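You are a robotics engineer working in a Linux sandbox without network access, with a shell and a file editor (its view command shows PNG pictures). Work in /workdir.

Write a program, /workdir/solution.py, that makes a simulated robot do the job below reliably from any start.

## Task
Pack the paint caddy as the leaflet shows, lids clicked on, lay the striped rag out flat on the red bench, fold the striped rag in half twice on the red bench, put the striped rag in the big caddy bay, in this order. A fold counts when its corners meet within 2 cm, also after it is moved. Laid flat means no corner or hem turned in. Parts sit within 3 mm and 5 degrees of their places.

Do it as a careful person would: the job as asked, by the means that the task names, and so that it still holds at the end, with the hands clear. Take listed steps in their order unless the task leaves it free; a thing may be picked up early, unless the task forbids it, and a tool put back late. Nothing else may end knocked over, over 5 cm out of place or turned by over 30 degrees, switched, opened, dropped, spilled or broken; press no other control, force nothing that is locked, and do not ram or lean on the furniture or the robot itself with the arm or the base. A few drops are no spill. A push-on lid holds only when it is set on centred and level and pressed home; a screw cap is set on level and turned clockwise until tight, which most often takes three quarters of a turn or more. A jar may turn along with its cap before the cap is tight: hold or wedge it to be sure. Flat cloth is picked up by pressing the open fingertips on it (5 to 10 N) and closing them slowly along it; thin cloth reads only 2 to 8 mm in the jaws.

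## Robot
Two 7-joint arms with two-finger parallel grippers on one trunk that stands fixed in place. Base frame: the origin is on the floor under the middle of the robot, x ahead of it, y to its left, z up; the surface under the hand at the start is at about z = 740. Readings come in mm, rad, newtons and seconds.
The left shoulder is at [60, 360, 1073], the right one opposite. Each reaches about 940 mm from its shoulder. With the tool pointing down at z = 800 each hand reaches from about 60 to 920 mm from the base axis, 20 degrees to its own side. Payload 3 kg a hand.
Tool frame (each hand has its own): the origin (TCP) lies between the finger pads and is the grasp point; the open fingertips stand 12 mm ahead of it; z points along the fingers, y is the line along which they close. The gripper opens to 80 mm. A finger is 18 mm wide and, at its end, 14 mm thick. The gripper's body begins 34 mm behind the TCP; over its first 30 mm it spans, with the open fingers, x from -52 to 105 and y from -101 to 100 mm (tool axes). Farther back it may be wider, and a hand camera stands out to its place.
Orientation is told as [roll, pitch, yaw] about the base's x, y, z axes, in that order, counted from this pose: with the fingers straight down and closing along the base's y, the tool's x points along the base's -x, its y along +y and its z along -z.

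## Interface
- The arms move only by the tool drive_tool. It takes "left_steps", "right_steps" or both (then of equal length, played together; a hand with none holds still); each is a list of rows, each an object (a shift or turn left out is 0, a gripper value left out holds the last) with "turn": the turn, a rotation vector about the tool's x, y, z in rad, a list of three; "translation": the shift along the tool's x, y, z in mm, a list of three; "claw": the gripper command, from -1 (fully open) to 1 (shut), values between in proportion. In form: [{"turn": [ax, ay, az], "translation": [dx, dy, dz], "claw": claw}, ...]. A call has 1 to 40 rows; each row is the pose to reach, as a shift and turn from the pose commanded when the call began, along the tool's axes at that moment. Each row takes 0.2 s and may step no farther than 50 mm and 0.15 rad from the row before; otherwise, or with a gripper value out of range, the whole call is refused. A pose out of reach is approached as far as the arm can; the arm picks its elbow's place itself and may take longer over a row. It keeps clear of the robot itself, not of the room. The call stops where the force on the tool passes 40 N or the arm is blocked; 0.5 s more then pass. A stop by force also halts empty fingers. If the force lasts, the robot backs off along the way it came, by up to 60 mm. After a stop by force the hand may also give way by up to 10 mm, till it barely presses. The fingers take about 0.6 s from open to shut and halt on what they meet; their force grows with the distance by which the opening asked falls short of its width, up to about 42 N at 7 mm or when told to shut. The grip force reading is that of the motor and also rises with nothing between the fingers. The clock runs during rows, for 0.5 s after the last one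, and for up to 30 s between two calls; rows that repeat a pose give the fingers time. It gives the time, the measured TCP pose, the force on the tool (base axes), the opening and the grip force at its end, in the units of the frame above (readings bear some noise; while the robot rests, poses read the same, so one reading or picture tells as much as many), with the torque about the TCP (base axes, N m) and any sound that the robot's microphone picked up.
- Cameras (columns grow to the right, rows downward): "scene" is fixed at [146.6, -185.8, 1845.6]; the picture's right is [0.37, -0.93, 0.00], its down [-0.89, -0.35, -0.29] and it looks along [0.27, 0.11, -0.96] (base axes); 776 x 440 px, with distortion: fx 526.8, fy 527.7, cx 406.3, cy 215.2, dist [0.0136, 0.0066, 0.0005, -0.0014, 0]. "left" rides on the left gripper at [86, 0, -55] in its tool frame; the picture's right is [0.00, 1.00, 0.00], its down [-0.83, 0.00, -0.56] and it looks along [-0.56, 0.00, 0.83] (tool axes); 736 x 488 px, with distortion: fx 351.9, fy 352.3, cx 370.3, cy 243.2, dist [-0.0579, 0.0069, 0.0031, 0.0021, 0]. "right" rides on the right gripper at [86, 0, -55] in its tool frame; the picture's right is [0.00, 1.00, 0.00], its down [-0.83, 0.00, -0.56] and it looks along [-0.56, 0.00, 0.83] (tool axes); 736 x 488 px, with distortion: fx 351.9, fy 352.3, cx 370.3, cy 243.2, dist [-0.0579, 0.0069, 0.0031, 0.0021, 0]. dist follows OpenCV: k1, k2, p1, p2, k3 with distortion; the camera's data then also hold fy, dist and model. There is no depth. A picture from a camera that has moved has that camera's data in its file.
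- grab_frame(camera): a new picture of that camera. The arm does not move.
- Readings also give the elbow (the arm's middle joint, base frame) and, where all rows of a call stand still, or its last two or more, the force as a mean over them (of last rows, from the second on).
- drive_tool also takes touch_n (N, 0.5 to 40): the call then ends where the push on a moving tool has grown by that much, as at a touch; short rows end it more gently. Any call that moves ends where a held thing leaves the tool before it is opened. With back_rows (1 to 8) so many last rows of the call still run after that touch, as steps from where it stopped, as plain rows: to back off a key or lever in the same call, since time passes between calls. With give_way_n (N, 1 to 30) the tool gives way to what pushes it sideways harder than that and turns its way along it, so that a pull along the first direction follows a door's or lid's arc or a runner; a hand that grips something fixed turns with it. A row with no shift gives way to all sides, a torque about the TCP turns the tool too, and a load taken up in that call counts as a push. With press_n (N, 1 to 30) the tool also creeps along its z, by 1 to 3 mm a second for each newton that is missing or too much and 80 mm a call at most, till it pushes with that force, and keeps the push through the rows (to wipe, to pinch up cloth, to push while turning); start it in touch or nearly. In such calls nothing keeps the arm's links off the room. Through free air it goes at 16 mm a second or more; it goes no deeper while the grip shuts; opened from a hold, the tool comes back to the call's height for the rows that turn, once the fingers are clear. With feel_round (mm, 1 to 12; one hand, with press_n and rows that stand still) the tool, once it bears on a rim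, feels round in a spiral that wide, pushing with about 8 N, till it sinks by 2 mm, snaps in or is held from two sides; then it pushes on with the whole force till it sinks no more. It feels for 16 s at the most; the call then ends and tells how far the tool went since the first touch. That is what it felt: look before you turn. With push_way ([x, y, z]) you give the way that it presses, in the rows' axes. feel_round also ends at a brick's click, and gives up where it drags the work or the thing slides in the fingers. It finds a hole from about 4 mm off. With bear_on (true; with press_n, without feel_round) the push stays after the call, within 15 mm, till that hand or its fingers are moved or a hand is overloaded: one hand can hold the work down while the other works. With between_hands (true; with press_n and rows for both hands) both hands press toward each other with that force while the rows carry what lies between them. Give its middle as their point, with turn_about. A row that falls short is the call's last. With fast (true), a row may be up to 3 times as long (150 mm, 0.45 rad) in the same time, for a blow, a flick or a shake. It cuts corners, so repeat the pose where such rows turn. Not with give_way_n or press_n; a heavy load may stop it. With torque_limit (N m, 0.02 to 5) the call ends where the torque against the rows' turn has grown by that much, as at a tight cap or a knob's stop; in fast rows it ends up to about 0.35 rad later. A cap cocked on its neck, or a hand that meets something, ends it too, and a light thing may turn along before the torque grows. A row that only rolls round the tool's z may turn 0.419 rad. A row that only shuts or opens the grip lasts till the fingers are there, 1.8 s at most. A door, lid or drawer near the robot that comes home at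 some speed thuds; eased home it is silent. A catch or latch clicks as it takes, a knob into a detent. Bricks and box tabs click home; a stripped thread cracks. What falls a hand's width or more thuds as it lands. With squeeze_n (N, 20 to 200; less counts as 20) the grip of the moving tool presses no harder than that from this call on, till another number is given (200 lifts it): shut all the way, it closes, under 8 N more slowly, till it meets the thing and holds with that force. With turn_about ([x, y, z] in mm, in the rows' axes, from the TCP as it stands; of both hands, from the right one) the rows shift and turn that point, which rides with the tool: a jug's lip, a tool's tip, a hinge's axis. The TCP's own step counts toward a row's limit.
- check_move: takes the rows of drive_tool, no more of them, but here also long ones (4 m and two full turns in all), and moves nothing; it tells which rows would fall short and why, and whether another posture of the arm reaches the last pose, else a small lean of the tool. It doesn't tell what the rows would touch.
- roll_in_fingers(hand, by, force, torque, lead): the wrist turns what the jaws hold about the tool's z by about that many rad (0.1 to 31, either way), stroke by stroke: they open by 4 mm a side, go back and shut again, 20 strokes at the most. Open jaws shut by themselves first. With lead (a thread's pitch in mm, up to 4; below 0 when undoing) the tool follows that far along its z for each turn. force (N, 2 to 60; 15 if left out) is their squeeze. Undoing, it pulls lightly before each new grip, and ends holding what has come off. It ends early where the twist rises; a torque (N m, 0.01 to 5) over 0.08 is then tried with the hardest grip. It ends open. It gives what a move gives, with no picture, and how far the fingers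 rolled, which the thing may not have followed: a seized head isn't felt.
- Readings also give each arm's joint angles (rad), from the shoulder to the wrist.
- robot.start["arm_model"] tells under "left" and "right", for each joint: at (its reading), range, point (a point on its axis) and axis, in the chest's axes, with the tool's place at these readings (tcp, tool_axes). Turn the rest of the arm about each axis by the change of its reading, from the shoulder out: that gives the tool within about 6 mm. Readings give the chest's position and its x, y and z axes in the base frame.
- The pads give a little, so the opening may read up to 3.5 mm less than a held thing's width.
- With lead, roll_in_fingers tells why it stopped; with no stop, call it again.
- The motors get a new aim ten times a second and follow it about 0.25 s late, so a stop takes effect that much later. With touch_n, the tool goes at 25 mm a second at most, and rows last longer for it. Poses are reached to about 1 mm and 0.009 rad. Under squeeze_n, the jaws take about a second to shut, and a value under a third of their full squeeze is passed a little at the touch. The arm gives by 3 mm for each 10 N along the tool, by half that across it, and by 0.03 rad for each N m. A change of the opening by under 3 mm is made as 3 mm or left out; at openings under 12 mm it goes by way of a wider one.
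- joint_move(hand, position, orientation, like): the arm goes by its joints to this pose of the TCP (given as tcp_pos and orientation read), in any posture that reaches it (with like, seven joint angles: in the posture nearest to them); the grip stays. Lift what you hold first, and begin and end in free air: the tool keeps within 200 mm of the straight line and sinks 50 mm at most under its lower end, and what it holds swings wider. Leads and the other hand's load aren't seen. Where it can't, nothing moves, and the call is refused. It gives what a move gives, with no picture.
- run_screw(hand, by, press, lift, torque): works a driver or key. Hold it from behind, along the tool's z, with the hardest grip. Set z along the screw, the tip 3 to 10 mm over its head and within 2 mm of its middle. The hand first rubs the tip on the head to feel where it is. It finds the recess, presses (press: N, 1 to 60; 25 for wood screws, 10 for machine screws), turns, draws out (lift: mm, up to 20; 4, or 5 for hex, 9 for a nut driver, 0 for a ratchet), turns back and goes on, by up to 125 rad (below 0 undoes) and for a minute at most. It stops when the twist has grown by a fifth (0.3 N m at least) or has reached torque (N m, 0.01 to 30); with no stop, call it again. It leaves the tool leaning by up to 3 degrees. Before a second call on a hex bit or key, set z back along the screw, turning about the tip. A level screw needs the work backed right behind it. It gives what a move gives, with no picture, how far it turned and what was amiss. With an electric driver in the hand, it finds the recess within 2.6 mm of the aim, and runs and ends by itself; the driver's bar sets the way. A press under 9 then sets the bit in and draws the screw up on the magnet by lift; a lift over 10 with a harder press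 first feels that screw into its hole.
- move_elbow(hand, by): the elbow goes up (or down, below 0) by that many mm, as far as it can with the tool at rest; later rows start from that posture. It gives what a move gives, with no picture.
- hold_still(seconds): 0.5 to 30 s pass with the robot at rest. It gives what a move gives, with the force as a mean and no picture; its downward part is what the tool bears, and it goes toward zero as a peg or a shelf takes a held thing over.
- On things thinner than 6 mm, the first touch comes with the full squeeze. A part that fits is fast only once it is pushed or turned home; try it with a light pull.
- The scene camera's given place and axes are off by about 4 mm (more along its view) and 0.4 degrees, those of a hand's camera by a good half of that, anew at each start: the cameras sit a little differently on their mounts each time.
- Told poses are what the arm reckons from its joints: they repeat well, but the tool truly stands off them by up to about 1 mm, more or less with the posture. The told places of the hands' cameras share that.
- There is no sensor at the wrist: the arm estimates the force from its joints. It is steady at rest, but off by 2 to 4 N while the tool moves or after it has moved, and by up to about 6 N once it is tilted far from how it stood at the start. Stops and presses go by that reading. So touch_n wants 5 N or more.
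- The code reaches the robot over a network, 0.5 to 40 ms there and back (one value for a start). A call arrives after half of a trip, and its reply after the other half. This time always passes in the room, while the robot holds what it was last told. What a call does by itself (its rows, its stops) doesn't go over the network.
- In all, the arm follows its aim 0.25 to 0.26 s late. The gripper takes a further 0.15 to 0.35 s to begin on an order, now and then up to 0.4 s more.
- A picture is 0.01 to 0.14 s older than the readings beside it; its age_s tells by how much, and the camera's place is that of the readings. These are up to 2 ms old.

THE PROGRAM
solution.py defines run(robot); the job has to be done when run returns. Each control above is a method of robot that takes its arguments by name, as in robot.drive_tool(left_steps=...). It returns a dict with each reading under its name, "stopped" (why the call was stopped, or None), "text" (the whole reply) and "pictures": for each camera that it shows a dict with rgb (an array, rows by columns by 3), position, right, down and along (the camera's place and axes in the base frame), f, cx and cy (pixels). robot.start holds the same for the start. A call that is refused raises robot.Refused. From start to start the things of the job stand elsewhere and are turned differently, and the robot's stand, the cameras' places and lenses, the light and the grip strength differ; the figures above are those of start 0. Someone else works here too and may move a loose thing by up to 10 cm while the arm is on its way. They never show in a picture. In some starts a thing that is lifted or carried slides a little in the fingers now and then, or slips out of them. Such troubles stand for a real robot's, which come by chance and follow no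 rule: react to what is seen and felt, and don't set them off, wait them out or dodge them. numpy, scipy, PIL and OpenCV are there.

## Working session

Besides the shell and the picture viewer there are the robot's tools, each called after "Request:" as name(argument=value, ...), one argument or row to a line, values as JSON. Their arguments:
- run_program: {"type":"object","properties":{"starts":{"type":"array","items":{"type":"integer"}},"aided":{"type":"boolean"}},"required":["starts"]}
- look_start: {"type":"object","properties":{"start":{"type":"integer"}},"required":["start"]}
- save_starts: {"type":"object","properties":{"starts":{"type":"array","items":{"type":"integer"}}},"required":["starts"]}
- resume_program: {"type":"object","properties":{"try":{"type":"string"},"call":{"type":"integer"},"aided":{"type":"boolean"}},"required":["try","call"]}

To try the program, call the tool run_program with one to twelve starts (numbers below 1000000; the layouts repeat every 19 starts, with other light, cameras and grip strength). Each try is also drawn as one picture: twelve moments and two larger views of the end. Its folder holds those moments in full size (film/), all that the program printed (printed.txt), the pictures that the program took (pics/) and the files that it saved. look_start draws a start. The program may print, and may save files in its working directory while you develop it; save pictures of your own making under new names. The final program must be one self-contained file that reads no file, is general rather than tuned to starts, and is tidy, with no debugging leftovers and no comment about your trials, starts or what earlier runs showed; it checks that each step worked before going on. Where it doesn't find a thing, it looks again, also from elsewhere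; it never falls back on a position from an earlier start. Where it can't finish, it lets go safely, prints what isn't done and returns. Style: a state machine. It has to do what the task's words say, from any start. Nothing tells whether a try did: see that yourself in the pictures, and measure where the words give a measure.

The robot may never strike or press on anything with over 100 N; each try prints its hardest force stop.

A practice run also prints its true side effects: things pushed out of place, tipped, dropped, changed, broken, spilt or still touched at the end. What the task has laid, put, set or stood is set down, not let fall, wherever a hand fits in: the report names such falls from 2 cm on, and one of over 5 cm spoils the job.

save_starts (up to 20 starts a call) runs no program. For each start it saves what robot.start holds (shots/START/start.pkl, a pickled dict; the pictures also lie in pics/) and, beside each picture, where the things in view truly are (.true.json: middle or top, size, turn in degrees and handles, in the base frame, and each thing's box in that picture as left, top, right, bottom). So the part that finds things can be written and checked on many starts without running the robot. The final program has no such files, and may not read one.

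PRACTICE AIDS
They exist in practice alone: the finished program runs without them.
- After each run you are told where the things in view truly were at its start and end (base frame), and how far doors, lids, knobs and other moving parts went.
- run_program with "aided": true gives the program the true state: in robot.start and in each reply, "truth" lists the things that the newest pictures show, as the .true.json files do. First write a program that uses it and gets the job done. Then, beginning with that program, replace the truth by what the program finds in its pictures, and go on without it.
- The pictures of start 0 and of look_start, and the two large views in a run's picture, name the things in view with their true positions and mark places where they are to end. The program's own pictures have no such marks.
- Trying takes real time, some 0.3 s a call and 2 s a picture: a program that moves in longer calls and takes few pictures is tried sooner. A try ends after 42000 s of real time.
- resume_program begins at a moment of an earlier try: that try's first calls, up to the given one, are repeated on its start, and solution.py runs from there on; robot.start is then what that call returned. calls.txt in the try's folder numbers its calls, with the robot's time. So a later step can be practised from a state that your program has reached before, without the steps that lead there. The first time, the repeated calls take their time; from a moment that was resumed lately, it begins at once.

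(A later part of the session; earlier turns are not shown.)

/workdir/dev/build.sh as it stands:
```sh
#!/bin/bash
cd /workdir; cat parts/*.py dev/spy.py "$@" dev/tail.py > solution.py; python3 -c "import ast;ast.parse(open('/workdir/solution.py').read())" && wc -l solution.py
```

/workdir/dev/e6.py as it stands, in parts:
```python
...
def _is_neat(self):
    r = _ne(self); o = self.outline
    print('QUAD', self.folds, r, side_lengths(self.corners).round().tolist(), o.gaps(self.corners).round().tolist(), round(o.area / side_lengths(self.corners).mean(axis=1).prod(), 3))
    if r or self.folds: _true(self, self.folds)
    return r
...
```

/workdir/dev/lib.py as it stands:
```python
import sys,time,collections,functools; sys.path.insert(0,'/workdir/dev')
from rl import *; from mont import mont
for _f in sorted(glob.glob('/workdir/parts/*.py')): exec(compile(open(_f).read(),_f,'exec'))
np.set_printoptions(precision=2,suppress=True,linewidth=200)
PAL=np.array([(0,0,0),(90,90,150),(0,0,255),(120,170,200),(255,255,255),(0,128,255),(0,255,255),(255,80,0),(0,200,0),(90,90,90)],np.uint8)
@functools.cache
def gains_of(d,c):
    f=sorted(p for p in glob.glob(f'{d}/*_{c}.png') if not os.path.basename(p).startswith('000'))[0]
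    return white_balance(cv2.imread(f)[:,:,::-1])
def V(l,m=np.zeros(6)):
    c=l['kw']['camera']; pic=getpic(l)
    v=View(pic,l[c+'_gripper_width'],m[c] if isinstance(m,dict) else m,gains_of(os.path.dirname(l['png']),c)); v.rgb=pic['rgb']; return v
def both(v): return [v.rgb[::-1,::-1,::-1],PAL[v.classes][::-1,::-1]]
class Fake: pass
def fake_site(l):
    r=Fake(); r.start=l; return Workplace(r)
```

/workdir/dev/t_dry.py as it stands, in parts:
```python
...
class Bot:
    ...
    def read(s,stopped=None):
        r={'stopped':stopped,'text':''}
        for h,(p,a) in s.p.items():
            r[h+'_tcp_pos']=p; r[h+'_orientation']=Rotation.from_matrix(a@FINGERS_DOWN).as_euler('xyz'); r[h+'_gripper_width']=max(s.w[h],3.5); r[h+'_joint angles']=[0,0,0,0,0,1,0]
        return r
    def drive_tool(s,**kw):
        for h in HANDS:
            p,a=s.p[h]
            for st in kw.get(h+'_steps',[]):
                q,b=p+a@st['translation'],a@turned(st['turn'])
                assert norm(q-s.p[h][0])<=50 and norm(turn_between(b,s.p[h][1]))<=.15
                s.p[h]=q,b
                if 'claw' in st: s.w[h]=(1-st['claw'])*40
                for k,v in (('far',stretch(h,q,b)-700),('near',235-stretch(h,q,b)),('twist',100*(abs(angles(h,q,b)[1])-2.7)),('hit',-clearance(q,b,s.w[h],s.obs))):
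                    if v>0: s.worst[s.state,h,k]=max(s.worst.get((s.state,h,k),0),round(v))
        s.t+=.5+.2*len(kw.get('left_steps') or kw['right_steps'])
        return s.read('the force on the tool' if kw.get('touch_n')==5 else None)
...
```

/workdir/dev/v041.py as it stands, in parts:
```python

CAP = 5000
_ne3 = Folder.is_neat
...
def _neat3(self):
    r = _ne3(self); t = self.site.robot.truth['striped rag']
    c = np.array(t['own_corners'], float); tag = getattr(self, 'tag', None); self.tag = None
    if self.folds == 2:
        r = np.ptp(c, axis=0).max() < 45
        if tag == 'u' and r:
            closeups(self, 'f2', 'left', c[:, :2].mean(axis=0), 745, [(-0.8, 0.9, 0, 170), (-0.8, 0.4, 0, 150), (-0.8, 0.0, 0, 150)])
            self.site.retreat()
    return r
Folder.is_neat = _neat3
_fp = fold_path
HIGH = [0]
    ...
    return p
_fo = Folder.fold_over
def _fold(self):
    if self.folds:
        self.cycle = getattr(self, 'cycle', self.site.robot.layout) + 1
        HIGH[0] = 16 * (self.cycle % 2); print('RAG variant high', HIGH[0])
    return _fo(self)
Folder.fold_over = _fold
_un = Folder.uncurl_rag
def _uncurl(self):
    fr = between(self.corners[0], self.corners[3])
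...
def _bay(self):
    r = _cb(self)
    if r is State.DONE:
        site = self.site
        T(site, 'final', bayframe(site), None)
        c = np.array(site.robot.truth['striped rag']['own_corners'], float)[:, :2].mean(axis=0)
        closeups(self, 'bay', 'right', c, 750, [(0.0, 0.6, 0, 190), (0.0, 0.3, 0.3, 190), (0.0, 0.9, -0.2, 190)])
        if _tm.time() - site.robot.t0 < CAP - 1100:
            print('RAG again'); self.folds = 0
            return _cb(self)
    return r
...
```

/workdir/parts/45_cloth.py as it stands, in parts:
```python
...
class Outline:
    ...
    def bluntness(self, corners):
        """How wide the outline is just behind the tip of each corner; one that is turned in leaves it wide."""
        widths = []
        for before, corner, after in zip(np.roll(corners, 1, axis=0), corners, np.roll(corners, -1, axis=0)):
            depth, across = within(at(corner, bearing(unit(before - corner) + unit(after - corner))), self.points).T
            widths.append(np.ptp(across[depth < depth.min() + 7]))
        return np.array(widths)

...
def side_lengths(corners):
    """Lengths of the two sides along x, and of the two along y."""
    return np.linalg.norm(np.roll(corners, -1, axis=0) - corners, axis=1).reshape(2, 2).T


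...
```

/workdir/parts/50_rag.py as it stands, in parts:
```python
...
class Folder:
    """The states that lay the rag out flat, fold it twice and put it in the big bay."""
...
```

```bash
cd /workdir/dev; python3 - <<'EOF'
s=open('v041.py').read()
a=s.index("_fp = fold_path"); b=s.index("_un = Folder.uncurl_rag")
s=s[:a]+'''_fo = Folder.fold_over
def _fold(self):
    global FOLD_LIFTS
    if self.folds:
        self.cycle = getattr(self, 'cycle', self.site.robot.layout) + 1
        FOLD_LIFTS = (FOLD_LIFTS[0], (20 + 12 * (self.cycle % 2), 0)); print('RAG variant high', FOLD_LIFTS[1][0])
    return _fo(self)
Folder.fold_over = _fold
'''+s[b:]
s=s.replace("[(-0.8, 0.9, 0, 170), (-0.8, 0.4, 0, 150), (-0.8, 0.0, 0, 150)]","[(0.0, 0.6, 0, 190)]")
s=s.replace("[(0.0, 0.6, 0, 190), (0.0, 0.3, 0.3, 190), (0.0, 0.9, -0.2, 190)]","[(0.0, 0.6, 0, 200), (0.8, -0.1, 0, 200)]")
s=s.replace("CAP = 5000","CAP = 5400")
open('v042.py','w').write(s)
s=open('e6.py').read()
s=s.replace("round(o.area / side_lengths(self.corners).mean(axis=1).prod(), 3))","round(o.area / side_lengths(self.corners).mean(axis=1).prod(), 3), o.bluntness(self.corners).round().tolist())")
open('e6.py','w').write(s)
EOF
(SP=2 K="((1,-1),)" timeout 550 python3 t_dry.py 0 1 2 3 4 5 6 7 8 > /tmp/d1.txt 2>&1 &  SP=2 K="((1,-1),)" timeout 550 python3 t_dry.py 9 10 11 12 13 14 15 16 17 18 > /tmp/d2.txt 2>&1; wait); cat /tmp/d1.txt /tmp/d2.txt | cut -c1-260
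```

```text
1 0 [570. -75.] 22 272 [[245,565,-6,1],[245,575,-6,1,0,0]] SPREAD_/r/hit=7
1 1 [620. -25.] 22 275 [[195,525,-6,1],[195,525,-6,1,0,0]] 
1 2 [620.  25.] 22 275 [[155,555,-6,1],[165,545,-6,1,14,0]] 
1 3 [670. -75.] 22 275 [[155,555,-6,1],[155,555,-6,1,0,0]] 
1 4 [720. -75.] 22 273 [[-95,595,-6,-1],[-95,595,-6,-1,0,0]] 
1 5 [720. -25.] 22 275 [[135,455,-6,1],[135,455,-6,1,0,0]] 
1 6 [670.  75.] 22 274 [[115,485,-6,1],[125,485,-6,1,65,0]] 
1 7 [720.  25.] 22 275 [[125,435,-6,1],[125,435,-6,1,0,0]] 
1 8 [770.  75.] 22 275 [[-135,475,-6,-1],[-135,475,-6,-1,81,0]] 
1 9 [670. -75.] 22 275 [[165,515,-6,1],[165,515,-6,1,0,0]] 
1 10 [620. -25.] 22 272 [[195,515,-6,1],[195,525,-6,1,0,0]] 
1 11 [620. -75.] 22 275 [[195,585,-6,1],[195,585,-6,1,0,0]] SPREAD_/r/hit=1
1 12 [ 670. -125.] 22 272 [[135,535,-6,1],[135,535,-6,1,0,0]] SPREAD_/r/hit=18
1 13 [720.  75.] 22 278 [[-115,535,-6,-1],[-105,535,-6,-1,61,0]] 
1 14 [670. -75.] 22 272 [[155,525,-6,1],[165,525,-6,1,0,0]] 
1 15 [770.  75.] 22 279 [[-125,485,-6,-1],[-125,485,-6,-1,81,0]] 
1 16 [ 720. -125.] 22 271 [[125,565,-6,1],[135,555,-6,1,0,0]] 
1 17 [720. -25.] 22 276 [[-105,595,-6,-1],[-105,585,-6,-1,0,0]] 
1 18 [620. -25.] 22 273 [[165,585,-6,1],[175,575,-6,1,0,0]] 
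```

```bash
cd /workdir/dev; sed -e "s/if v>0: s.worst/if v>0 and k=='hit': print(s.state,h,q.round(),angles(h,q,b)[0].round(2),round(v),s.w[h],s.obs[np.argmin([clearance(q,b,s.w[h],o[None]) for o in s.obs])].round())\n                    if v>0: s.worst/" t_dry.py > /tmp/t_dry2.py; cp /tmp/t_dry2.py t_dry2.py; SP=2 K="((1,-1),)" python3 t_dry2.py 12 0 | cut -c1-200; rm t_dry2.py
```

```text
SPREAD_RAG right [623. -75. 797.] [1.44 0.02 0.62] 3 40.0 [ 890. -103. 1005.]
SPREAD_RAG right [633. -76. 800.] [1.44 0.02 0.62] 10 40.0 [ 890. -103. 1005.]
SPREAD_RAG right [645. -77. 803.] [1.44 0.02 0.62] 18 40.0 [ 890. -103. 1005.]
SPREAD_RAG right [645. -80. 803.] [1.47 0.   0.58] 6 40.0 [ 890. -103. 1005.]
1 12 [ 670. -125.] 22 272 [[135,535,-6,1],[135,535,-6,1,0,0]] SPREAD_/r/hit=18
SPREAD_RAG right [643.   4. 800.] [ 1.44 -0.05  0.53] 4 40.0 [ 842. -115. 1005.]
SPREAD_RAG right [655.   3. 803.] [ 1.45 -0.09  0.49] 7 40.0 [ 842. -115. 1005.]
SPREAD_RAG right [659.   2. 815.] [ 1.45 -0.08  0.44] 4 40.0 [ 827. -115. 1005.]
1 0 [570. -75.] 22 272 [[245,565,-6,1],[245,575,-6,1,0,0]] SPREAD_/r/hit=7
```

```bash
cd /workdir; dev/build.sh dev/e6.py dev/x7.py dev/v042.py
```

```text
2722 solution.py
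```

Request:
run_program(
  starts=[153,155,156,157,158,160,162,163,165,167,168,169],
  aided=true,
)

```text
start 153: the program ran to its end; ended at 2064 s after 1306 calls; force stops 3, the hardest at 54 N; side effects: none; picture: runs/042_start153/film.png
truly, at the start (base frame, mm): green sample pot middle [632.0, 400.0, 771.0], turned -92.0 degrees; blue sample pot middle [524.0, 255.0, 771.0], turned -157.0 degrees; yellow sample pot middle [427.0, 444.0, 771.0], turned 98.0 degrees; orange sample pot middle [537.0, 433.0, 771.0], turned 160.0 degrees; sash brush middle [528.0, -28.0, 748.0], turned -82.0 degrees; green pot lid middle [312.0, 297.0, 747.0], turned -93.0 degrees; blue pot lid middle [353.0, 16.0, 747.0], turned 166.0 degrees; yellow pot lid middle [422.0, 313.0, 747.0], turned 36.0 degrees; orange pot lid middle [395.0, 158.0, 747.0], turned 141.0 degrees; striped rag middle [640.0, 79.0, 759.0], its own corners [[523.0, 75.0, 741.0], [598.0, 146.0, 741.0], [760.0, 135.0, 741.0], [674.0, -33.0, 741.0]], 25% lying open; red bench top [620.0, -25.0, 740.0], turned -90.0 degrees; big caddy bay top [465.0, -231.0, 746.0], turned -90.0 degrees; leaflet middle [794.0, -333.0, 873.0], turned -100.0 degrees; paint caddy middle [465.0, -300.0, 758.0], turned -90.0 degrees
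truly, at the end (base frame, mm): green sample pot middle [362.0, -374.0, 777.0], turned -92.0 degrees; blue sample pot middle [431.0, -374.0, 777.0], turned 120.0 degrees; yellow sample pot middle [497.0, -374.0, 777.0], turned 97.0 degrees; orange sample pot middle [567.0, -374.0, 777.0], turned 160.0 degrees; sash brush middle [466.0, -437.0, 768.0], turned -90.0 degrees; green pot lid middle [362.0, -374.0, 806.0], turned -93.0 degrees; blue pot lid middle [431.0, -374.0, 806.0], turned 168.0 degrees; yellow pot lid middle [497.0, -374.0, 806.0], turned 36.0 degrees; orange pot lid middle [567.0, -374.0, 806.0], turned 141.0 degrees; striped rag middle [469.0, -234.0, 751.0], its own corners [[561.0, -164.0, 760.0], [582.0, -180.0, 754.0], [582.0, -177.0, 756.0], [551.0, -157.0, 759.0]], 27% lying open; red bench top [620.0, -25.0, 740.0], turned -90.0 degrees; big caddy bay top [465.0, -230.0, 746.0], turned -90.0 degrees; paint caddy middle [465.0, -299.0, 758.0], turned -90.0 degrees; leaflet middle [794.0, -333.0, 873.0], turned -100.0 degrees

start 155: the program ran to its end; ended at 2117 s after 1338 calls; force stops 4, the hardest at 58 N; side effects: none; picture: runs/042_start155/film.png
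truly, at the start (base frame, mm): green sample pot middle [781.0, 149.0, 771.0], turned 31.0 degrees; blue sample pot middle [662.0, 273.0, 771.0], turned 81.0 degrees; yellow sample pot middle [461.0, 351.0, 771.0], turned 9.0 degrees; orange sample pot middle [683.0, 396.0, 771.0], turned 23.0 degrees; sash brush middle [480.0, -120.0, 748.0], turned -95.0 degrees; green pot lid middle [471.0, 227.0, 747.0], turned -72.0 degrees; blue pot lid middle [413.0, 7.0, 747.0], turned 142.0 degrees; yellow pot lid middle [370.0, 367.0, 747.0], turned -109.0 degrees; orange pot lid middle [376.0, 132.0, 747.0], turned -89.0 degrees; striped rag middle [654.0, 35.0, 754.0], its own corners [[534.0, 38.0, 741.0], [630.0, 97.0, 741.0], [784.0, 93.0, 741.0], [808.0, -45.0, 745.0]], 28% lying open; red bench top [670.0, -75.0, 740.0], turned -90.0 degrees; big caddy bay top [515.0, -281.0, 746.0], turned -90.0 degrees; paint caddy middle [515.0, -350.0, 758.0], turned -90.0 degrees; leaflet middle [845.0, -354.0, 873.0], turned -98.0 degrees
truly, at the end (base frame, mm): green sample pot middle [413.0, -424.0, 777.0], turned 32.0 degrees; blue sample pot middle [479.0, -423.0, 777.0], turned 79.0 degrees; yellow sample pot middle [550.0, -425.0, 777.0], turned 10.0 degrees; orange sample pot middle [618.0, -424.0, 777.0], turned 22.0 degrees; sash brush middle [515.0, -489.0, 768.0], turned -90.0 degrees; green pot lid middle [413.0, -424.0, 806.0], turned -72.0 degrees; blue pot lid middle [479.0, -423.0, 806.0], turned 142.0 degrees; yellow pot lid middle [550.0, -425.0, 806.0], turned -109.0 degrees; orange pot lid middle [618.0, -424.0, 806.0], turned -89.0 degrees; striped rag middle [515.0, -287.0, 751.0], its own corners [[624.0, -236.0, 761.0], [604.0, -216.0, 757.0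], [625.0, -221.0, 751.0], [619.0, -214.0, 763.0]], 26% lying open; red bench top [670.0, -75.0, 740.0], turned -90.0 degrees; big caddy bay top [515.0, -281.0, 746.0], turned -90.0 degrees; paint caddy middle [515.0, -350.0, 758.0], turned -90.0 degrees; leaflet middle [845.0, -354.0, 873.0], turned -98.0 degrees

start 156: the program ran to its end; ended at 2088 s after 1220 calls; force stops 3, the hardest at 69 N; side effects: pc rag is still touched; picture: runs/042_start156/film.png
truly, at the start (base frame, mm): green sample pot middle [681.0, 237.0, 771.0], turned -92.0 degrees; blue sample pot middle [508.0, 75.0, 771.0], turned 86.0 degrees; yellow sample pot middle [443.0, 447.0, 771.0], turned -145.0 degrees; orange sample pot middle [589.0, 295.0, 771.0], turned -28.0 degrees; sash brush middle [582.0, -127.0, 748.0], turned -87.0 degrees; green pot lid middle [570.0, 171.0, 747.0], turned 64.0 degrees; blue pot lid middle [472.0, -10.0, 747.0], turned -112.0 degrees; yellow pot lid middle [438.0, 229.0, 747.0], turned 106.0 degrees; orange pot lid middle [616.0, 415.0, 747.0], turned -107.0 degrees; striped rag middle [681.0, 46.0, 756.0], its own corners [[561.0, 56.0, 741.0], [642.0, 109.0, 742.0], [836.0, 87.0, 741.0], [728.0, -31.0, 777.0]], 23% lying open; red bench top [720.0, -75.0, 740.0], turned -90.0 degrees; big caddy bay top [565.0, -281.0, 746.0], turned -90.0 degrees; leaflet middle [850.0, -331.0, 873.0], turned -82.0 degrees; paint caddy middle [565.0, -350.0, 758.0], turned -90.0 degrees
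truly, at the end (base frame, mm): green sample pot middle [464.0, -424.0, 777.0], turned -92.0 degrees; blue sample pot middle [531.0, -423.0, 777.0], turned 85.0 degrees; yellow sample pot middle [601.0, -424.0, 777.0], turned -147.0 degrees; orange sample pot middle [668.0, -424.0, 777.0], turned -29.0 degrees; sash brush middle [566.0, -488.0, 768.0], turned -90.0 degrees; green pot lid middle [464.0, -424.0, 806.0], turned 110.0 degrees; blue pot lid middle [531.0, -423.0, 806.0], turned -112.0 degrees; yellow pot lid middle [601.0, -424.0, 806.0], turned 104.0 degrees; orange pot lid middle [668.0, -424.0, 806.0], turned -106.0 degrees; striped rag middle [351.0, 237.0, 992.0], its own corners [[287.0, 114.0, 858.0], [351.0, 44.0, 1064.0], [397.0, 395.0, 906.0], [376.0, 480.0, 1044.0]], 23% lying open; red bench top [720.0, -75.0, 740.0], turned -90.0 degrees; big caddy bay top [565.0, -280.0, 746.0], turned -90.0 degrees

start 157: the program ran to its end; ended at 2208 s after 1374 calls; force stops 0; side effects: none; picture: runs/042_start157/film.png
truly, at the start (base frame, mm): green sample pot middle [407.0, 326.0, 771.0], turned -139.0 degrees; blue sample pot middle [515.0, 496.0, 771.0], turned -39.0 degrees; yellow sample pot middle [701.0, 390.0, 771.0], turned -10.0 degrees; orange sample pot middle [664.0, 276.0, 771.0], turned -111.0 degrees; sash brush middle [525.0, -55.0, 748.0], turned 75.0 degrees; green pot lid middle [538.0, 240.0, 747.0], turned -62.0 degrees; blue pot lid middle [489.0, 83.0, 747.0], turned 46.0 degrees; yellow pot lid middle [530.0, 371.0, 747.0], turned -18.0 degrees; orange pot lid middle [428.0, 214.0, 747.0], turned -62.0 degrees; striped rag middle [681.0, 96.0, 756.0], its own corners [[561.0, 106.0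, 741.0], [642.0, 159.0, 742.0], [836.0, 137.0, 741.0], [728.0, 19.0, 777.0]], 23% lying open; red bench top [720.0, -25.0, 740.0], turned -90.0 degrees; big caddy bay top [565.0, -231.0, 746.0], turned -90.0 degrees; paint caddy middle [565.0, -300.0, 758.0], turned -90.0 degrees; leaflet middle [921.0, -228.0, 873.0], turned -97.0 degrees
truly, at the end (base frame, mm): green sample pot middle [465.0, -377.0, 777.0], turned -143.0 degrees; blue sample pot middle [532.0, -381.0, 777.0], turned -39.0 degrees; yellow sample pot middle [601.0, -385.0, 777.0], turned -15.0 degrees; sash brush middle [562.0, -447.0, 768.0], turned -93.0 degrees; green pot lid middle [465.0, -377.0, 806.0], turned -54.0 degrees; blue pot lid middle [532.0, -381.0, 806.0], turned 45.0 degrees; striped rag middle [576.0, -239.0, 751.0], its own corners [[685.0, -172.0, 747.0], [674.0, -188.0, 760.0], [682.0, -171.0, 755.0], [684.0, -171.0, 749.0]], 25% lying open; red bench top [720.0, -25.0, 740.0], turned -90.0 degrees; big caddy bay top [573.0, -240.0, 746.0], turned -93.0 degrees; paint caddy middle [569.0, -309.0, 758.0], turned -93.0 degrees; leaflet middle [921.0, -228.0, 873.0], turned -97.0 degrees

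start 158: the program ran to its end; ended at 1574 s after 957 calls; force stops 3, the hardest at 49 N; side effects: none; picture: runs/042_start158/film.png
truly, at the start (base frame, mm): green sample pot middle [560.0, 497.0, 771.0], turned -17.0 degrees; blue sample pot middle [487.0, 310.0, 771.0], turned 176.0 degrees; yellow sample pot middle [392.0, 546.0, 771.0], turned 97.0 degrees; orange sample pot middle [431.0, 393.0, 771.0], turned 54.0 degrees; sash brush middle [586.0, 67.0, 748.0], turned 97.0 degrees; green pot lid middle [648.0, 397.0, 747.0], turned 72.0 degrees; blue pot lid middle [378.0, 99.0, 747.0], turned -68.0 degrees; yellow pot lid middle [523.0, 396.0, 747.0], turned -10.0 degrees; orange pot lid middle [427.0, 216.0, 747.0], turned -110.0 degrees; striped rag middle [631.0, 196.0, 756.0], its own corners [[511.0, 206.0, 741.0], [592.0, 259.0, 742.0], [786.0, 237.0, 741.0], [678.0, 119.0, 777.0]], 23% lying open; red bench top [670.0, 75.0, 740.0], turned -90.0 degrees; big caddy bay top [515.0, -131.0, 746.0], turned -90.0 degrees; paint caddy middle [515.0, -200.0, 758.0], turned -90.0 degrees; leaflet middle [803.0, -259.0, 873.0], turned -82.0 degrees
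truly, at the end (base frame, mm): green sample pot middle [414.0, -275.0, 777.0], turned 18.0 degrees; blue sample pot middle [482.0, -272.0, 777.0], turned 174.0 degrees; yellow sample pot middle [551.0, -274.0, 777.0], turned 98.0 degrees; orange sample pot middle [619.0, -273.0, 777.0], turned 55.0 degrees; sash brush middle [516.0, -338.0, 768.0], turned -91.0 degrees; green pot lid middle [414.0, -275.0, 806.0], turned 73.0 degrees; blue pot lid middle [482.0, -272.0, 806.0], turned -74.0 degrees; yellow pot lid middle [551.0, -274.0, 806.0], turned -10.0 degrees; orange pot lid middle [619.0, -273.0, 806.0], turned -109.0 degrees; striped rag middle [516.0, -133.0, 751.0], its own corners [[617.0, -47.0, 754.0], [620.0, -68.0, 748.0], [617.0, -60.0, 747.0], [595.0, -64.0, 753.0]], 25% lying open; red bench top [670.0, 75.0, 740.0], turned -90.0 degrees; big caddy bay top [515.0, -130.0, 746.0], turned -90.0 degrees; paint caddy middle [515.0, -199.0, 758.0], turned -90.0 degrees; leaflet middle [803.0, -259.0, 873.0], turned -82.0 degrees

start 160: the program ran to its end; ended at 2190 s after 1265 calls; force stops 2, the hardest at 47 N; side effects: none; picture: runs/042_start160/film.png
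truly, at the start (base frame, mm): green sample pot middle [544.0, 562.0, 771.0], turned 48.0 degrees; blue sample pot middle [455.0, 542.0, 771.0], turned -68.0 degrees; yellow sample pot middle [770.0, 431.0, 771.0], turned -11.0 degrees; orange sample pot middle [783.0, 341.0, 771.0], turned 138.0 degrees; sash brush middle [666.0, 72.0, 748.0], turned 72.0 degrees; green pot lid middle [476.0, 427.0, 747.0], turned -121.0 degrees; blue pot lid middle [467.0, 184.0, 747.0], turned -8.0 degrees; yellow pot lid middle [575.0, 430.0, 747.0], turned -164.0 degrees; orange pot lid middle [565.0, 198.0, 747.0], turned -96.0 degrees; striped rag middle [731.0, 196.0, 756.0], its own corners [[611.0, 206.0, 741.0], [693.0, 259.0, 742.0], [886.0, 237.0, 741.0], [778.0, 119.0, 777.0]], 23% lying open; red bench top [770.0, 75.0, 740.0], turned -90.0 degrees; big caddy bay top [615.0, -131.0, 746.0], turned -90.0 degrees; paint caddy middle [615.0, -200.0, 758.0], turned -90.0 degrees
truly, at the end (base frame, mm): green sample pot middle [513.0, -273.0, 777.0], turned 47.0 degrees; blue sample pot middle [581.0, -272.0, 777.0], turned -68.0 degrees; yellow sample pot middle [650.0, -273.0, 777.0], turned -12.0 degrees; orange sample pot middle [717.0, -273.0, 777.0], turned 169.0 degrees; sash brush middle [615.0, -337.0, 768.0], turned -91.0 degrees; green pot lid middle [513.0, -273.0, 806.0], turned -122.0 degrees; blue pot lid middle [581.0, -272.0, 806.0], turned -8.0 degrees; yellow pot lid middle [650.0, -273.0, 806.0], turned -165.0 degrees; orange pot lid middle [717.0, -273.0, 806.0], turned -98.0 degrees; striped rag middle [578.0, 436.0, 751.0], its own corners [[604.0, 603.0, 741.0], [683.0, 355.0, 756.0], [706.0, 334.0, 747.0], [593.0, 601.0, 752.0]], 36%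 lying open; red bench top [770.0, 75.0, 740.0], turned -90.0 degrees; big caddy bay top [615.0, -129.0, 746.0], turned -90.0 degrees

start 162: the program ran to its end; ended at 1760 s after 1063 calls; force stops 1, the hardest at 47 N; side effects: none; picture: runs/042_start162/film.png
truly, at the start (base frame, mm): green sample pot middle [347.0, 362.0, 771.0], turned -130.0 degrees; blue sample pot middle [376.0, 480.0, 771.0], turned 117.0 degrees; yellow sample pot middle [636.0, 238.0, 771.0], turned 118.0 degrees; orange sample pot middle [482.0, 471.0, 771.0], turned 11.0 degrees; sash brush middle [406.0, -22.0, 748.0], turned 115.0 degrees; green pot lid middle [337.0, 268.0, 747.0], turned -8.0 degrees; blue pot lid middle [379.0, 97.0, 747.0], turned 55.0 degrees; yellow pot lid middle [503.0, 225.0, 747.0], turned 122.0 degrees; orange pot lid middle [356.0, 186.0, 747.0], turned -83.0 degrees; striped rag middle [581.0, 96.0, 756.0], its own corners [[461.0, 106.0, 741.0], [543.0, 159.0, 742.0], [736.0, 137.0, 741.0], [628.0, 19.0, 777.0]], 23% lying open; red bench top [620.0, -25.0, 740.0], turned -90.0 degrees; big caddy bay top [465.0, -231.0, 746.0], turned -90.0 degrees; paint caddy middle [465.0, -300.0, 758.0], turned -90.0 degrees; leaflet middle [755.0, -344.0, 873.0], turned -90.0 degrees
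truly, at the end (base frame, mm): green sample pot middle [364.0, -376.0, 777.0], turned -129.0 degrees; blue sample pot middle [431.0, -375.0, 777.0], turned 119.0 degrees; yellow sample pot middle [499.0, -376.0, 777.0], turned 114.0 degrees; orange sample pot middle [567.0, -375.0, 777.0], turned 12.0 degrees; sash brush middle [465.0, -439.0, 768.0], turned -89.0 degrees; green pot lid middle [364.0, -376.0, 806.0], turned 73.0 degrees; blue pot lid middle [431.0, -375.0, 806.0], turned 79.0 degrees; yellow pot lid middle [499.0, -376.0, 806.0], turned 175.0 degrees; orange pot lid middle [567.0, -375.0, 806.0], turned -82.0 degrees; striped rag middle [466.0, -235.0, 751.0], its own corners [[570.0, -166.0, 747.0], [563.0, -167.0, 764.0], [565.0, -156.0, 756.0], [569.0, -165.0, 748.0]], 26% lying open; red bench top [620.0, -25.0, 740.0], turned -90.0 degrees; big caddy bay top [465.0, -232.0, 746.0], turned -90.0 degrees; paint caddy middle [465.0, -301.0, 758.0], turned -90.0 degrees; leaflet middle [755.0, -344.0, 873.0], turned -90.0 degrees

start 163: the program ran to its end; ended at 1340 s after 808 calls; force stops 14, the hardest at 80 N; side effects: none; picture: runs/042_start163/film.png
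truly, at the start (base frame, mm): green sample pot middle [474.0, 281.0, 771.0], turned 70.0 degrees; blue sample pot middle [694.0, 164.0, 771.0], turned 98.0 degrees; yellow sample pot middle [354.0, 273.0, 771.0], turned 61.0 degrees; orange sample pot middle [591.0, 254.0, 771.0], turned -138.0 degrees; sash brush middle [383.0, -32.0, 748.0], turned 179.0 degrees; green pot lid middle [384.0, 176.0, 747.0], turned 130.0 degrees; blue pot lid middle [295.0, 27.0, 747.0], turned 126.0 degrees; yellow pot lid middle [480.0, 425.0, 747.0], turned 64.0 degrees; orange pot lid middle [539.0, -80.0, 747.0], turned -43.0 degrees; striped rag middle [581.0, 46.0, 756.0], its own corners [[461.0, 56.0, 741.0], [543.0, 109.0, 742.0], [736.0, 87.0, 741.0], [628.0, -31.0, 777.0]], 23% lying open; red bench top [620.0, -75.0, 740.0], turned -90.0 degrees; big caddy bay top [465.0, -281.0, 746.0], turned -90.0 degrees; paint caddy middle [465.0, -350.0, 758.0], turned -90.0 degrees; leaflet middle [806.0, -305.0, 873.0], turned -104.0 degrees
truly, at the end (base frame, mm): green sample pot middle [362.0, -425.0, 777.0], turned 72.0 degrees; blue sample pot middle [429.0, -424.0, 777.0], turned 101.0 degrees; yellow sample pot middle [577.0, -87.0, 767.0], turned 32.0 degrees; orange sample pot middle [568.0, -425.0, 777.0], turned -139.0 degrees; sash brush middle [383.0, -32.0, 748.0], turned 179.0 degrees; green pot lid middle [362.0, -425.0, 806.0], turned 130.0 degrees; blue pot lid middle [429.0, -424.0, 806.0], turned 129.0 degrees; yellow pot lid middle [562.0, -62.0, 769.0], turned 32.0 degrees; orange pot lid middle [568.0, -425.0, 806.0], turned -101.0 degrees; striped rag middle [581.0, 46.0, 756.0], its own corners [[461.0, 56.0, 741.0], [543.0, 109.0, 742.0],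 [736.0, 87.0, 741.0], [628.0, -31.0, 777.0]], 23% lying open; red bench top [620.0, -75.0, 740.0], turned -90.0 degrees; big caddy bay top [465.0, -281.0, 746.0], turned -90.0 degrees; leaflet middle [806.0, -305.0, 873.0], turned -104.0 degrees; paint caddy middle [465.0, -350.0, 758.0], turned -90.0 degrees

start 165: the program ran to its end; ended at 1544 s after 928 calls; force stops 2, the hardest at 58 N; side effects: none; picture: runs/042_start165/film.png
truly, at the start (base frame, mm): green sample pot middle [774.0, 391.0, 771.0], turned 17.0 degrees; blue sample pot middle [520.0, 525.0, 771.0], turned 135.0 degrees; yellow sample pot middle [657.0, 419.0, 771.0], turned -12.0 degrees; orange sample pot middle [699.0, 304.0, 771.0], turned 152.0 degrees; sash brush middle [584.0, 47.0, 748.0], turned -76.0 degrees; green pot lid middle [552.0, 334.0, 747.0], turned -31.0 degrees; blue pot lid middle [496.0, 207.0, 747.0], turned 54.0 degrees; yellow pot lid middle [434.0, 363.0, 747.0], turned 84.0 degrees; orange pot lid middle [407.0, 240.0, 747.0], turned -81.0 degrees; striped rag middle [669.0, 177.0, 761.0], its own corners [[555.0, 180.0, 741.0], [632.0, 237.0, 741.0], [817.0, 233.0, 741.0], [674.0, 68.0, 755.0]], 24% lying open; red bench top [720.0, 75.0, 740.0], turned -90.0 degrees; big caddy bay top [565.0, -131.0, 746.0], turned -90.0 degrees; paint caddy middle [565.0, -200.0, 758.0], turned -90.0 degrees
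truly, at the end (base frame, mm): green sample pot middle [464.0, -274.0, 777.0], turned 17.0 degrees; blue sample pot middle [531.0, -273.0, 777.0], turned 136.0 degrees; yellow sample pot middle [600.0, -275.0, 777.0], turned -11.0 degrees; orange sample pot middle [667.0, -273.0, 777.0], turned 152.0 degrees; sash brush middle [566.0, -338.0, 768.0], turned -89.0 degrees; green pot lid middle [464.0, -274.0, 806.0], turned -43.0 degrees; blue pot lid middle [531.0, -273.0, 806.0], turned 55.0 degrees; yellow pot lid middle [600.0, -275.0, 806.0], turned 83.0 degrees; orange pot lid middle [667.0, -273.0, 806.0], turned -81.0 degrees; striped rag middle [569.0, -137.0, 751.0], its own corners [[671.0, -67.0, 759.0], [670.0, -64.0, 754.0], [677.0, -65.0, 754.0], [667.0, -84.0, 763.0]], 25% lying open; red bench top [720.0, 75.0, 740.0], turned -90.0 degrees; big caddy bay top [565.0, -130.0, 746.0], turned -90.0 degrees; paint caddy middle [565.0, -199.0, 758.0], turned -90.0 degrees; leaflet middle [878.0, -270.0, 873.0], turned -73.0 degrees

start 167: the program ran to its end; ended at 2375 s after 1498 calls; force stops 2, the hardest at 40 N; side effects: none; picture: runs/042_start167/film.png
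truly, at the start (base frame, mm): green sample pot middle [600.0, 513.0, 771.0], turned 169.0 degrees; blue sample pot middle [857.0, 444.0, 771.0], turned 175.0 degrees; yellow sample pot middle [487.0, 220.0, 771.0], turned 29.0 degrees; orange sample pot middle [804.0, 340.0, 771.0], turned -88.0 degrees; sash brush middle [544.0, 30.0, 748.0], turned -99.0 degrees; green pot lid middle [640.0, 424.0, 747.0], turned 7.0 degrees; blue pot lid middle [528.0, 128.0, 747.0], turned -65.0 degrees; yellow pot lid middle [469.0, 567.0, 747.0], turned 144.0 degrees; orange pot lid middle [542.0, 321.0, 747.0], turned -140.0 degrees; striped rag middle [731.0, 196.0, 756.0], its own corners [[611.0, 206.0, 741.0], [693.0, 259.0, 742.0], [886.0, 237.0, 741.0], [778.0, 119.0, 777.0]], 23% lying open; red bench top [770.0, 75.0, 740.0], turned -90.0 degrees; big caddy bay top [615.0, -131.0, 746.0], turned -90.0 degrees; paint caddy middle [615.0, -200.0, 758.0], turned -90.0 degrees
truly, at the end (base frame, mm): green sample pot middle [514.0, -273.0, 777.0], turned 146.0 degrees; blue sample pot middle [582.0, -272.0, 777.0], turned 175.0 degrees; yellow sample pot middle [650.0, -274.0, 777.0], turned 29.0 degrees; orange sample pot middle [718.0, -273.0, 777.0], turned -88.0 degrees; sash brush middle [614.0, -337.0, 768.0], turned -89.0 degrees; green pot lid middle [514.0, -273.0, 806.0], turned 3.0 degrees; blue pot lid middle [582.0, -272.0, 806.0], turned -66.0 degrees; yellow pot lid middle [650.0, -274.0, 806.0], turned 144.0 degrees; orange pot lid middle [718.0, -273.0, 806.0], turned -138.0 degrees; striped rag middle [603.0, 261.0, 743.0], its own corners [[719.0, 31.0, 750.0], [523.0, 65.0, 750.0], [476.0, 481.0, 751.0], [754.0, 461.0, 741.0]], 85% lying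 open; red bench top [770.0, 75.0, 740.0], turned -90.0 degrees; big caddy bay top [616.0, -129.0, 746.0], turned -90.0 degrees; paint caddy middle [615.0, -198.0, 758.0], turned -90.0 degrees

start 168: the program ran to its end; ended at 2146 s after 1394 calls; force stops 0; side effects: none; picture: runs/042_start168/film.png
truly, at the start (base frame, mm): green sample pot middle [728.0, 128.0, 771.0], turned 36.0 degrees; blue sample pot middle [487.0, 106.0, 771.0], turned -89.0 degrees; yellow sample pot middle [514.0, 263.0, 771.0], turned -94.0 degrees; orange sample pot middle [611.0, 190.0, 771.0], turned 124.0 degrees; sash brush middle [615.0, -186.0, 748.0], turned -84.0 degrees; green pot lid middle [428.0, 211.0, 747.0], turned -63.0 degrees; blue pot lid middle [530.0, -100.0, 747.0], turned 18.0 degrees; yellow pot lid middle [624.0, 292.0, 747.0], turned 100.0 degrees; orange pot lid middle [432.0, -90.0, 747.0], turned 167.0 degrees; striped rag middle [699.0, 21.0, 758.0], its own corners [[577.0, 34.0, 741.0], [664.0, 85.0, 741.0], [828.0, 89.0, 741.0], [697.0, 5.0, 786.0]], 22% lying open; red bench top [720.0, -125.0, 740.0], turned -90.0 degrees; big caddy bay top [565.0, -331.0, 746.0], turned -90.0 degrees; paint caddy middle [565.0, -400.0, 758.0], turned -90.0 degrees
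truly, at the end (base frame, mm): striped rag middle [570.0, -330.0, 750.0], its own corners [[677.0, -269.0, 747.0], [671.0, -260.0, 758.0], [669.0, -253.0, 755.0], [676.0, -268.0, 750.0]], 25% lying open; red bench top [720.0, -125.0, 740.0], turned -90.0 degrees; paint caddy middle [565.0, -398.0, 758.0], turned -90.0 degrees; leaflet middle [885.0, -395.0, 873.0], turned -99.0 degrees

start 169: the program ran to its end; ended at 2173 s after 1350 calls; force stops 1, the hardest at 40 N; side effects: none; picture: runs/042_start169/film.png
truly, at the start (base frame, mm): green sample pot middle [748.0, 242.0, 771.0], turned 158.0 degrees; blue sample pot middle [475.0, 402.0, 771.0], turned 145.0 degrees; yellow sample pot middle [527.0, 277.0, 771.0], turned 54.0 degrees; orange sample pot middle [660.0, 217.0, 771.0], turned 18.0 degrees; sash brush middle [602.0, -63.0, 748.0], turned -91.0 degrees; green pot lid middle [400.0, 292.0, 747.0], turned -88.0 degrees; blue pot lid middle [457.0, 79.0, 747.0], turned 71.0 degrees; yellow pot lid middle [644.0, 405.0, 747.0], turned 23.0 degrees; orange pot lid middle [478.0, 188.0, 747.0], turned 1.0 degrees; striped rag middle [679.0, 84.0, 759.0], its own corners [[565.0, 84.0, 741.0], [657.0, 146.0, 743.0], [843.0, 123.0, 741.0], [709.0, -20.0, 741.0]], 26% lying open; red bench top [720.0, -25.0, 740.0], turned -90.0 degrees; big caddy bay top [565.0, -231.0, 746.0], turned -90.0 degrees; paint caddy middle [565.0, -300.0, 758.0], turned -90.0 degrees; leaflet middle [867.0, -251.0, 873.0], turned -87.0 degrees
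truly, at the end (base frame, mm): blue sample pot middle [531.0, -373.0, 777.0], turned 145.0 degrees; yellow sample pot middle [601.0, -374.0, 777.0], turned 56.0 degrees; orange sample pot middle [668.0, -374.0, 777.0], turned 16.0 degrees; sash brush middle [565.0, -438.0, 768.0], turned -91.0 degrees; green pot lid middle [464.0, -375.0, 806.0], turned -87.0 degrees; blue pot lid middle [531.0, -373.0, 806.0], turned 71.0 degrees; yellow pot lid middle [601.0, -374.0, 806.0], turned 3.0 degrees; orange pot lid middle [668.0, -374.0, 806.0], turned 1.0 degrees; striped rag middle [568.0, -235.0, 751.0], its own corners [[675.0, -159.0, 756.0], [656.0, -184.0, 748.0], [669.0, -170.0, 747.0], [672.0, -169.0, 763.0]], 26% lying open; red bench top [720.0, -25.0, 740.0], turned -90.0 degrees; big caddy bay top [565.0, -230.0, 746.0], turned -90.0 degrees; paint caddy middle [565.0, -299.0, 758.0], turned -90.0 degrees; leaflet middle [867.0, -251.0, 873.0], turned -87.0 degrees
```

```bash
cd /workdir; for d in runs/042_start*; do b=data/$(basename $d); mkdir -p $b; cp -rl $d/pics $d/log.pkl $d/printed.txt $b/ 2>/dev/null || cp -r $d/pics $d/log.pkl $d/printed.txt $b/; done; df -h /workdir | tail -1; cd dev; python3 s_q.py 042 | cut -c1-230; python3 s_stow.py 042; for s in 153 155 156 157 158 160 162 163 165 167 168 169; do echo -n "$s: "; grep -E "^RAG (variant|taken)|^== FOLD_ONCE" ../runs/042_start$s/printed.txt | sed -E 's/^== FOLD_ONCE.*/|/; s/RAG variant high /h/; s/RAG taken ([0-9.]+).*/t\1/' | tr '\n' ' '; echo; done
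```

```text
/dev/vda        252G   18G   64G  22% /
153.1 flat 434 433 295 294 | F1 298 296 217 217 g   1   3   4   1 near  -3  -1 far  -1  -5 | F2 154 164 227 234 g   5  21 dx 25 dy 26 xy 35 | B 149 173 219 233 39
155.1 flat 437 426 297 291 | F1 298 289 217 210 g   5   7   1   5 near -10   2 far   4  -7
155.2 flat 437 435 297 297 | F1 300 292 218 217 g   3   5   2   4 near -16   6 far  -6 -10 | F2 160 158 226 225 g   9   4 dx 12 dy 23 xy 24 | B 155 156 212 226 24
155.3 flat 434 436 291 294 | F1 301 294 217 217 g   0   3   4   4 near -21  11 far  -2  -2 | F2 150 170 221 221 g   6   8 dx 22 dy 21 xy 25 | B 148 161 213 228 28
156.1 flat 433 431 292 293 | F1 298 302 222 215 g   1   5   6   7 near   3  -9 far  -6 -11
156.2 flat 429 431 293 294 | F1 303 292 220 215 g   3   3   4   5 near   2  -2 far  -3  -7 | F2 153 157 227 217 g   4   6 dx 14 dy 10 xy 16 | B 151 150 219 220 11
157.1 flat 428 433 292 294 | F1 299 302 221 216 g   1   4   5   8 near  10  -9 far  -6  -7 | F2 149 153 227 222 g   1   6 dx  9 dy 12 xy 12 | B 153 152 205 225 31
157.2 flat 434 432 293 295 | F1 301 303 222 220 g   2   2  17   3 near -19  -2 far -24 -12
157.3 flat 434 430 291 296 | F1 298 296 217 218 g   2   1   1   2 near  -3  -1 far  -3  -4 | F2 152 155 227 215 g   2   2 dx  9 dy  8 xy  9 | B 148 151 207 223 20
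158.1 flat 434 425 283 300 | F1 298 303 218 218 g   5   1  18   5 near   4  -8 far -23 -22
158.2 flat 429 435 296 297 | F1 299 289 217 218 g   1   2   1   5 near  -5   7 far  -7  -2 | F2 155 165 225 213 g   4   2 dx 18 dy  4 xy 18 | B 148 159 211 217 28
160.1 flat 435 436 295 296 | F1 299 300 221 221 g   5   2   8   1 near   0  -9 far  -3  -9
162.1 flat 435 437 297 296 | F1 299 298 216 219 g   3   2   2   4 near  -5   1 far   1  -9 | F2 153 175 221 219 g   3   8 dx 168 dy 142 xy 218
162.2 flat 439 432 292 292 | F1 297 302 211 222 g   2   2   6  12 near  20  -1 far  15  -4
162.3 flat 436 432 295 293 | F1 300 293 220 216 g   2   4   2   2 near   0   1 far  -2  -2 | F2 154 156 227 213 g   2   2 dx 15 dy  7 xy 16 | B 150 149 216 216 11
165.1 flat 433 431 293 297 | F1 297 303 219 218 g   1   4   6   8 near  11 -12 far  -8 -11 | F2 152 155 225 223 g   1   8 dx 12 dy 15 xy 16 | B 146 151 219 216 21
167.1 flat 437 433 297 297 | F1 294 301 218 220 g  10   1   4   6 near   7   0 far  -5  -8
167.2 flat 432 436 289 288 | F1 292 299 217 216 g   7   3   4  12 near -11   9 far  -4 -10
168.1 flat 439 436 297 294 | F1 298 298 219 217 g   1   3   5   2 near   1  -3 far  -4  -7 | F2 155 160 226 216 g   2   4 dx 11 dy 14 xy 14 | B 146 146 215 220 18
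168.2 flat 437 437 296 292 | F1 300 294 218 218 g   3   2   1   1 near   9   0 far   0  -1 | F2 151 156 228 217 g   2   3 dx 13 dy 16 xy 17 | B 147 157 215 217 18
168.3 flat 434 437 295 287 | F1 297 296 213 223 g   3   3   1   4 near  -7   7 far   1   1
168.4 flat 435 432 291 293 | F1 301 295 219 218 g   4   1   1   1 near   4   0 far   0   0 | F2 153 154 228 215 g   1   3 dx 12 dy 10 xy 16 | B 150 150 219 217 18
169.1 flat 437 432 294 299 | F1 293 303 218 216 g   1   2   6   1 near   1  -7 far  -4 -12 | F2 149 158 224 221 g   1   6 dx 18 dy 12 xy 19 | B 148 151 217 220 14
169.2 flat 432 434 295 294 | F1 298 302 221 216 g   2   4   5   1 near  -1  -6 far  -9  -9 | F2 151 172 223 218 g   5   4 dx 154 dy 160 xy 218
169.3 flat 435 433 292 299 | F1 298 313 222 218 g   1   1  21   4 near  -2  -9 far -25 -25
169.4 flat 436 434 293 298 | F1 298 308 216 220 g   5   3   8  13 near  17  15 far -13 -16
169.5 flat 422 434 290 300 | F1 295 301 221 219 g   7   2  16   5 near  -9  -2 far -26 -14
169.6 flat 430 435 289 301 | F1 298 300 218 221 g   2   4   5   9 near  12  12 far -10  -9 | F2 155 154 222 217 g   2   1 dx 28 dy 17 xy 33 | B 152 156 210 223 31
153.1 x  -2 -25 -26 y   1 -29 -21 z   6   8  14   5 d 39 | 20.0 w2.9 | x  -3 -20 -15 y   0 -33 -22 z  14  16  19  20 d 39
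155.2 x   5  -7   9 y  18  21  15 z   4   1   6  23 d 26 | 20.0 w8.0 | x   2  -6  17 y  13  16   9 z  10   9  14  32 d 30
155.3 x   6  -8  16 y  21  14  20 z   6   1  10   8 d 26 |  9.0 w3.8 | x   5  -2  20 y  21  15  21 z  17  11  23  21 d 29
156.2 x  -3 -13  -4 y  -3  -7 -11 z   1   2   1  12 d 16 |  9.0 w3.9 | x  -2  -8  -6 y  -2  -6  -9 z   7   8   8  18 d 15
157.1 x  -7  -3   5 y  -9  -6  -8 z   1   2   5   7 d 13 | 20.0 w3.8 | x  -1  11  20 y  -8 -10 -24 z   7  11  13  13 d 32
157.3 x  -4  -7   8 y   1   0   0 z   1   2   7  14 d 17 | 20.0 w4.0 | x   0  -1  17 y  -1  -3  -9 z   7   9  15  20 d 23
158.2 x  11 -12   5 y   2  -1  -1 z   1   2   6   6 d 24 | 20.0 w3.2 | x   8 -13   4 y   3   0 -22 z   7   8  14  13 d 28
162.3 x  -2 -14  -1 y  -1  -3  -7 z   1   1   6  16 d 17 |  9.0 w4.4 | x  -1 -10   1 y  -1  -5  -7 z   7   8  16  24 d 18
165.1 x  -7  -9  -5 y -10 -10 -13 z   3   4   7  16 d 19 | 20.0 w10.6 | x  -1   2  19 y  -7  -6 -10 z  14  14  19  23 d 23
168.1 x  -3  -9   2 y  -4  -7 -13 z   1   1   7  13 d 18 | 20.0 w4.3 | x   1   1  17 y  -1  -3  -5 z   7   9  14  20 d 22
168.2 x   0  -9   3 y  -3  -9 -16 z   2   4   5  18 d 23 | 20.0 w9.9 | x  -1 -10   8 y  -2 -10 -13 z   7   9  16  26 d 24
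168.4 x   0 -14  -3 y  -2 -10  -6 z   1   3   9   9 d 19 |  9.0 w3.7 | x  -1 -15  -9 y  -1  -7  -6 z   7  10  15  18 d 18
169.1 x  -7 -18 -12 y  -2  -8 -11 z   1   2   1  13 d 20 |  9.0 w3.7 | x  -5 -12  -9 y   0  -7  -8 z   7   8   9  20 d 18
169.6 x  14 -11  -6 y -11   4  -3 z   1   3   7  15 d 29 | 20.0 w3.7 | x  15 -12  -2 y -11   5   3 z   7   8  16  23 d 32
153: | h20 t20.0 
155: | | h20 t20.0 | h32 t9.0 
156: | | h32 t9.0 
157: | h20 t20.0 | | h32 t20.0 
158: | | h32 t20.0 
160: | h32 | 
162: | h32 | | h20 t9.0 
163: 
165: | h20 t20.0 
167: | | 
168: | h32 t20.0 | h20 t20.0 | | h32 t9.0 
169: | h20 t9.0 | h32 | | | | h20 t20.0 
```

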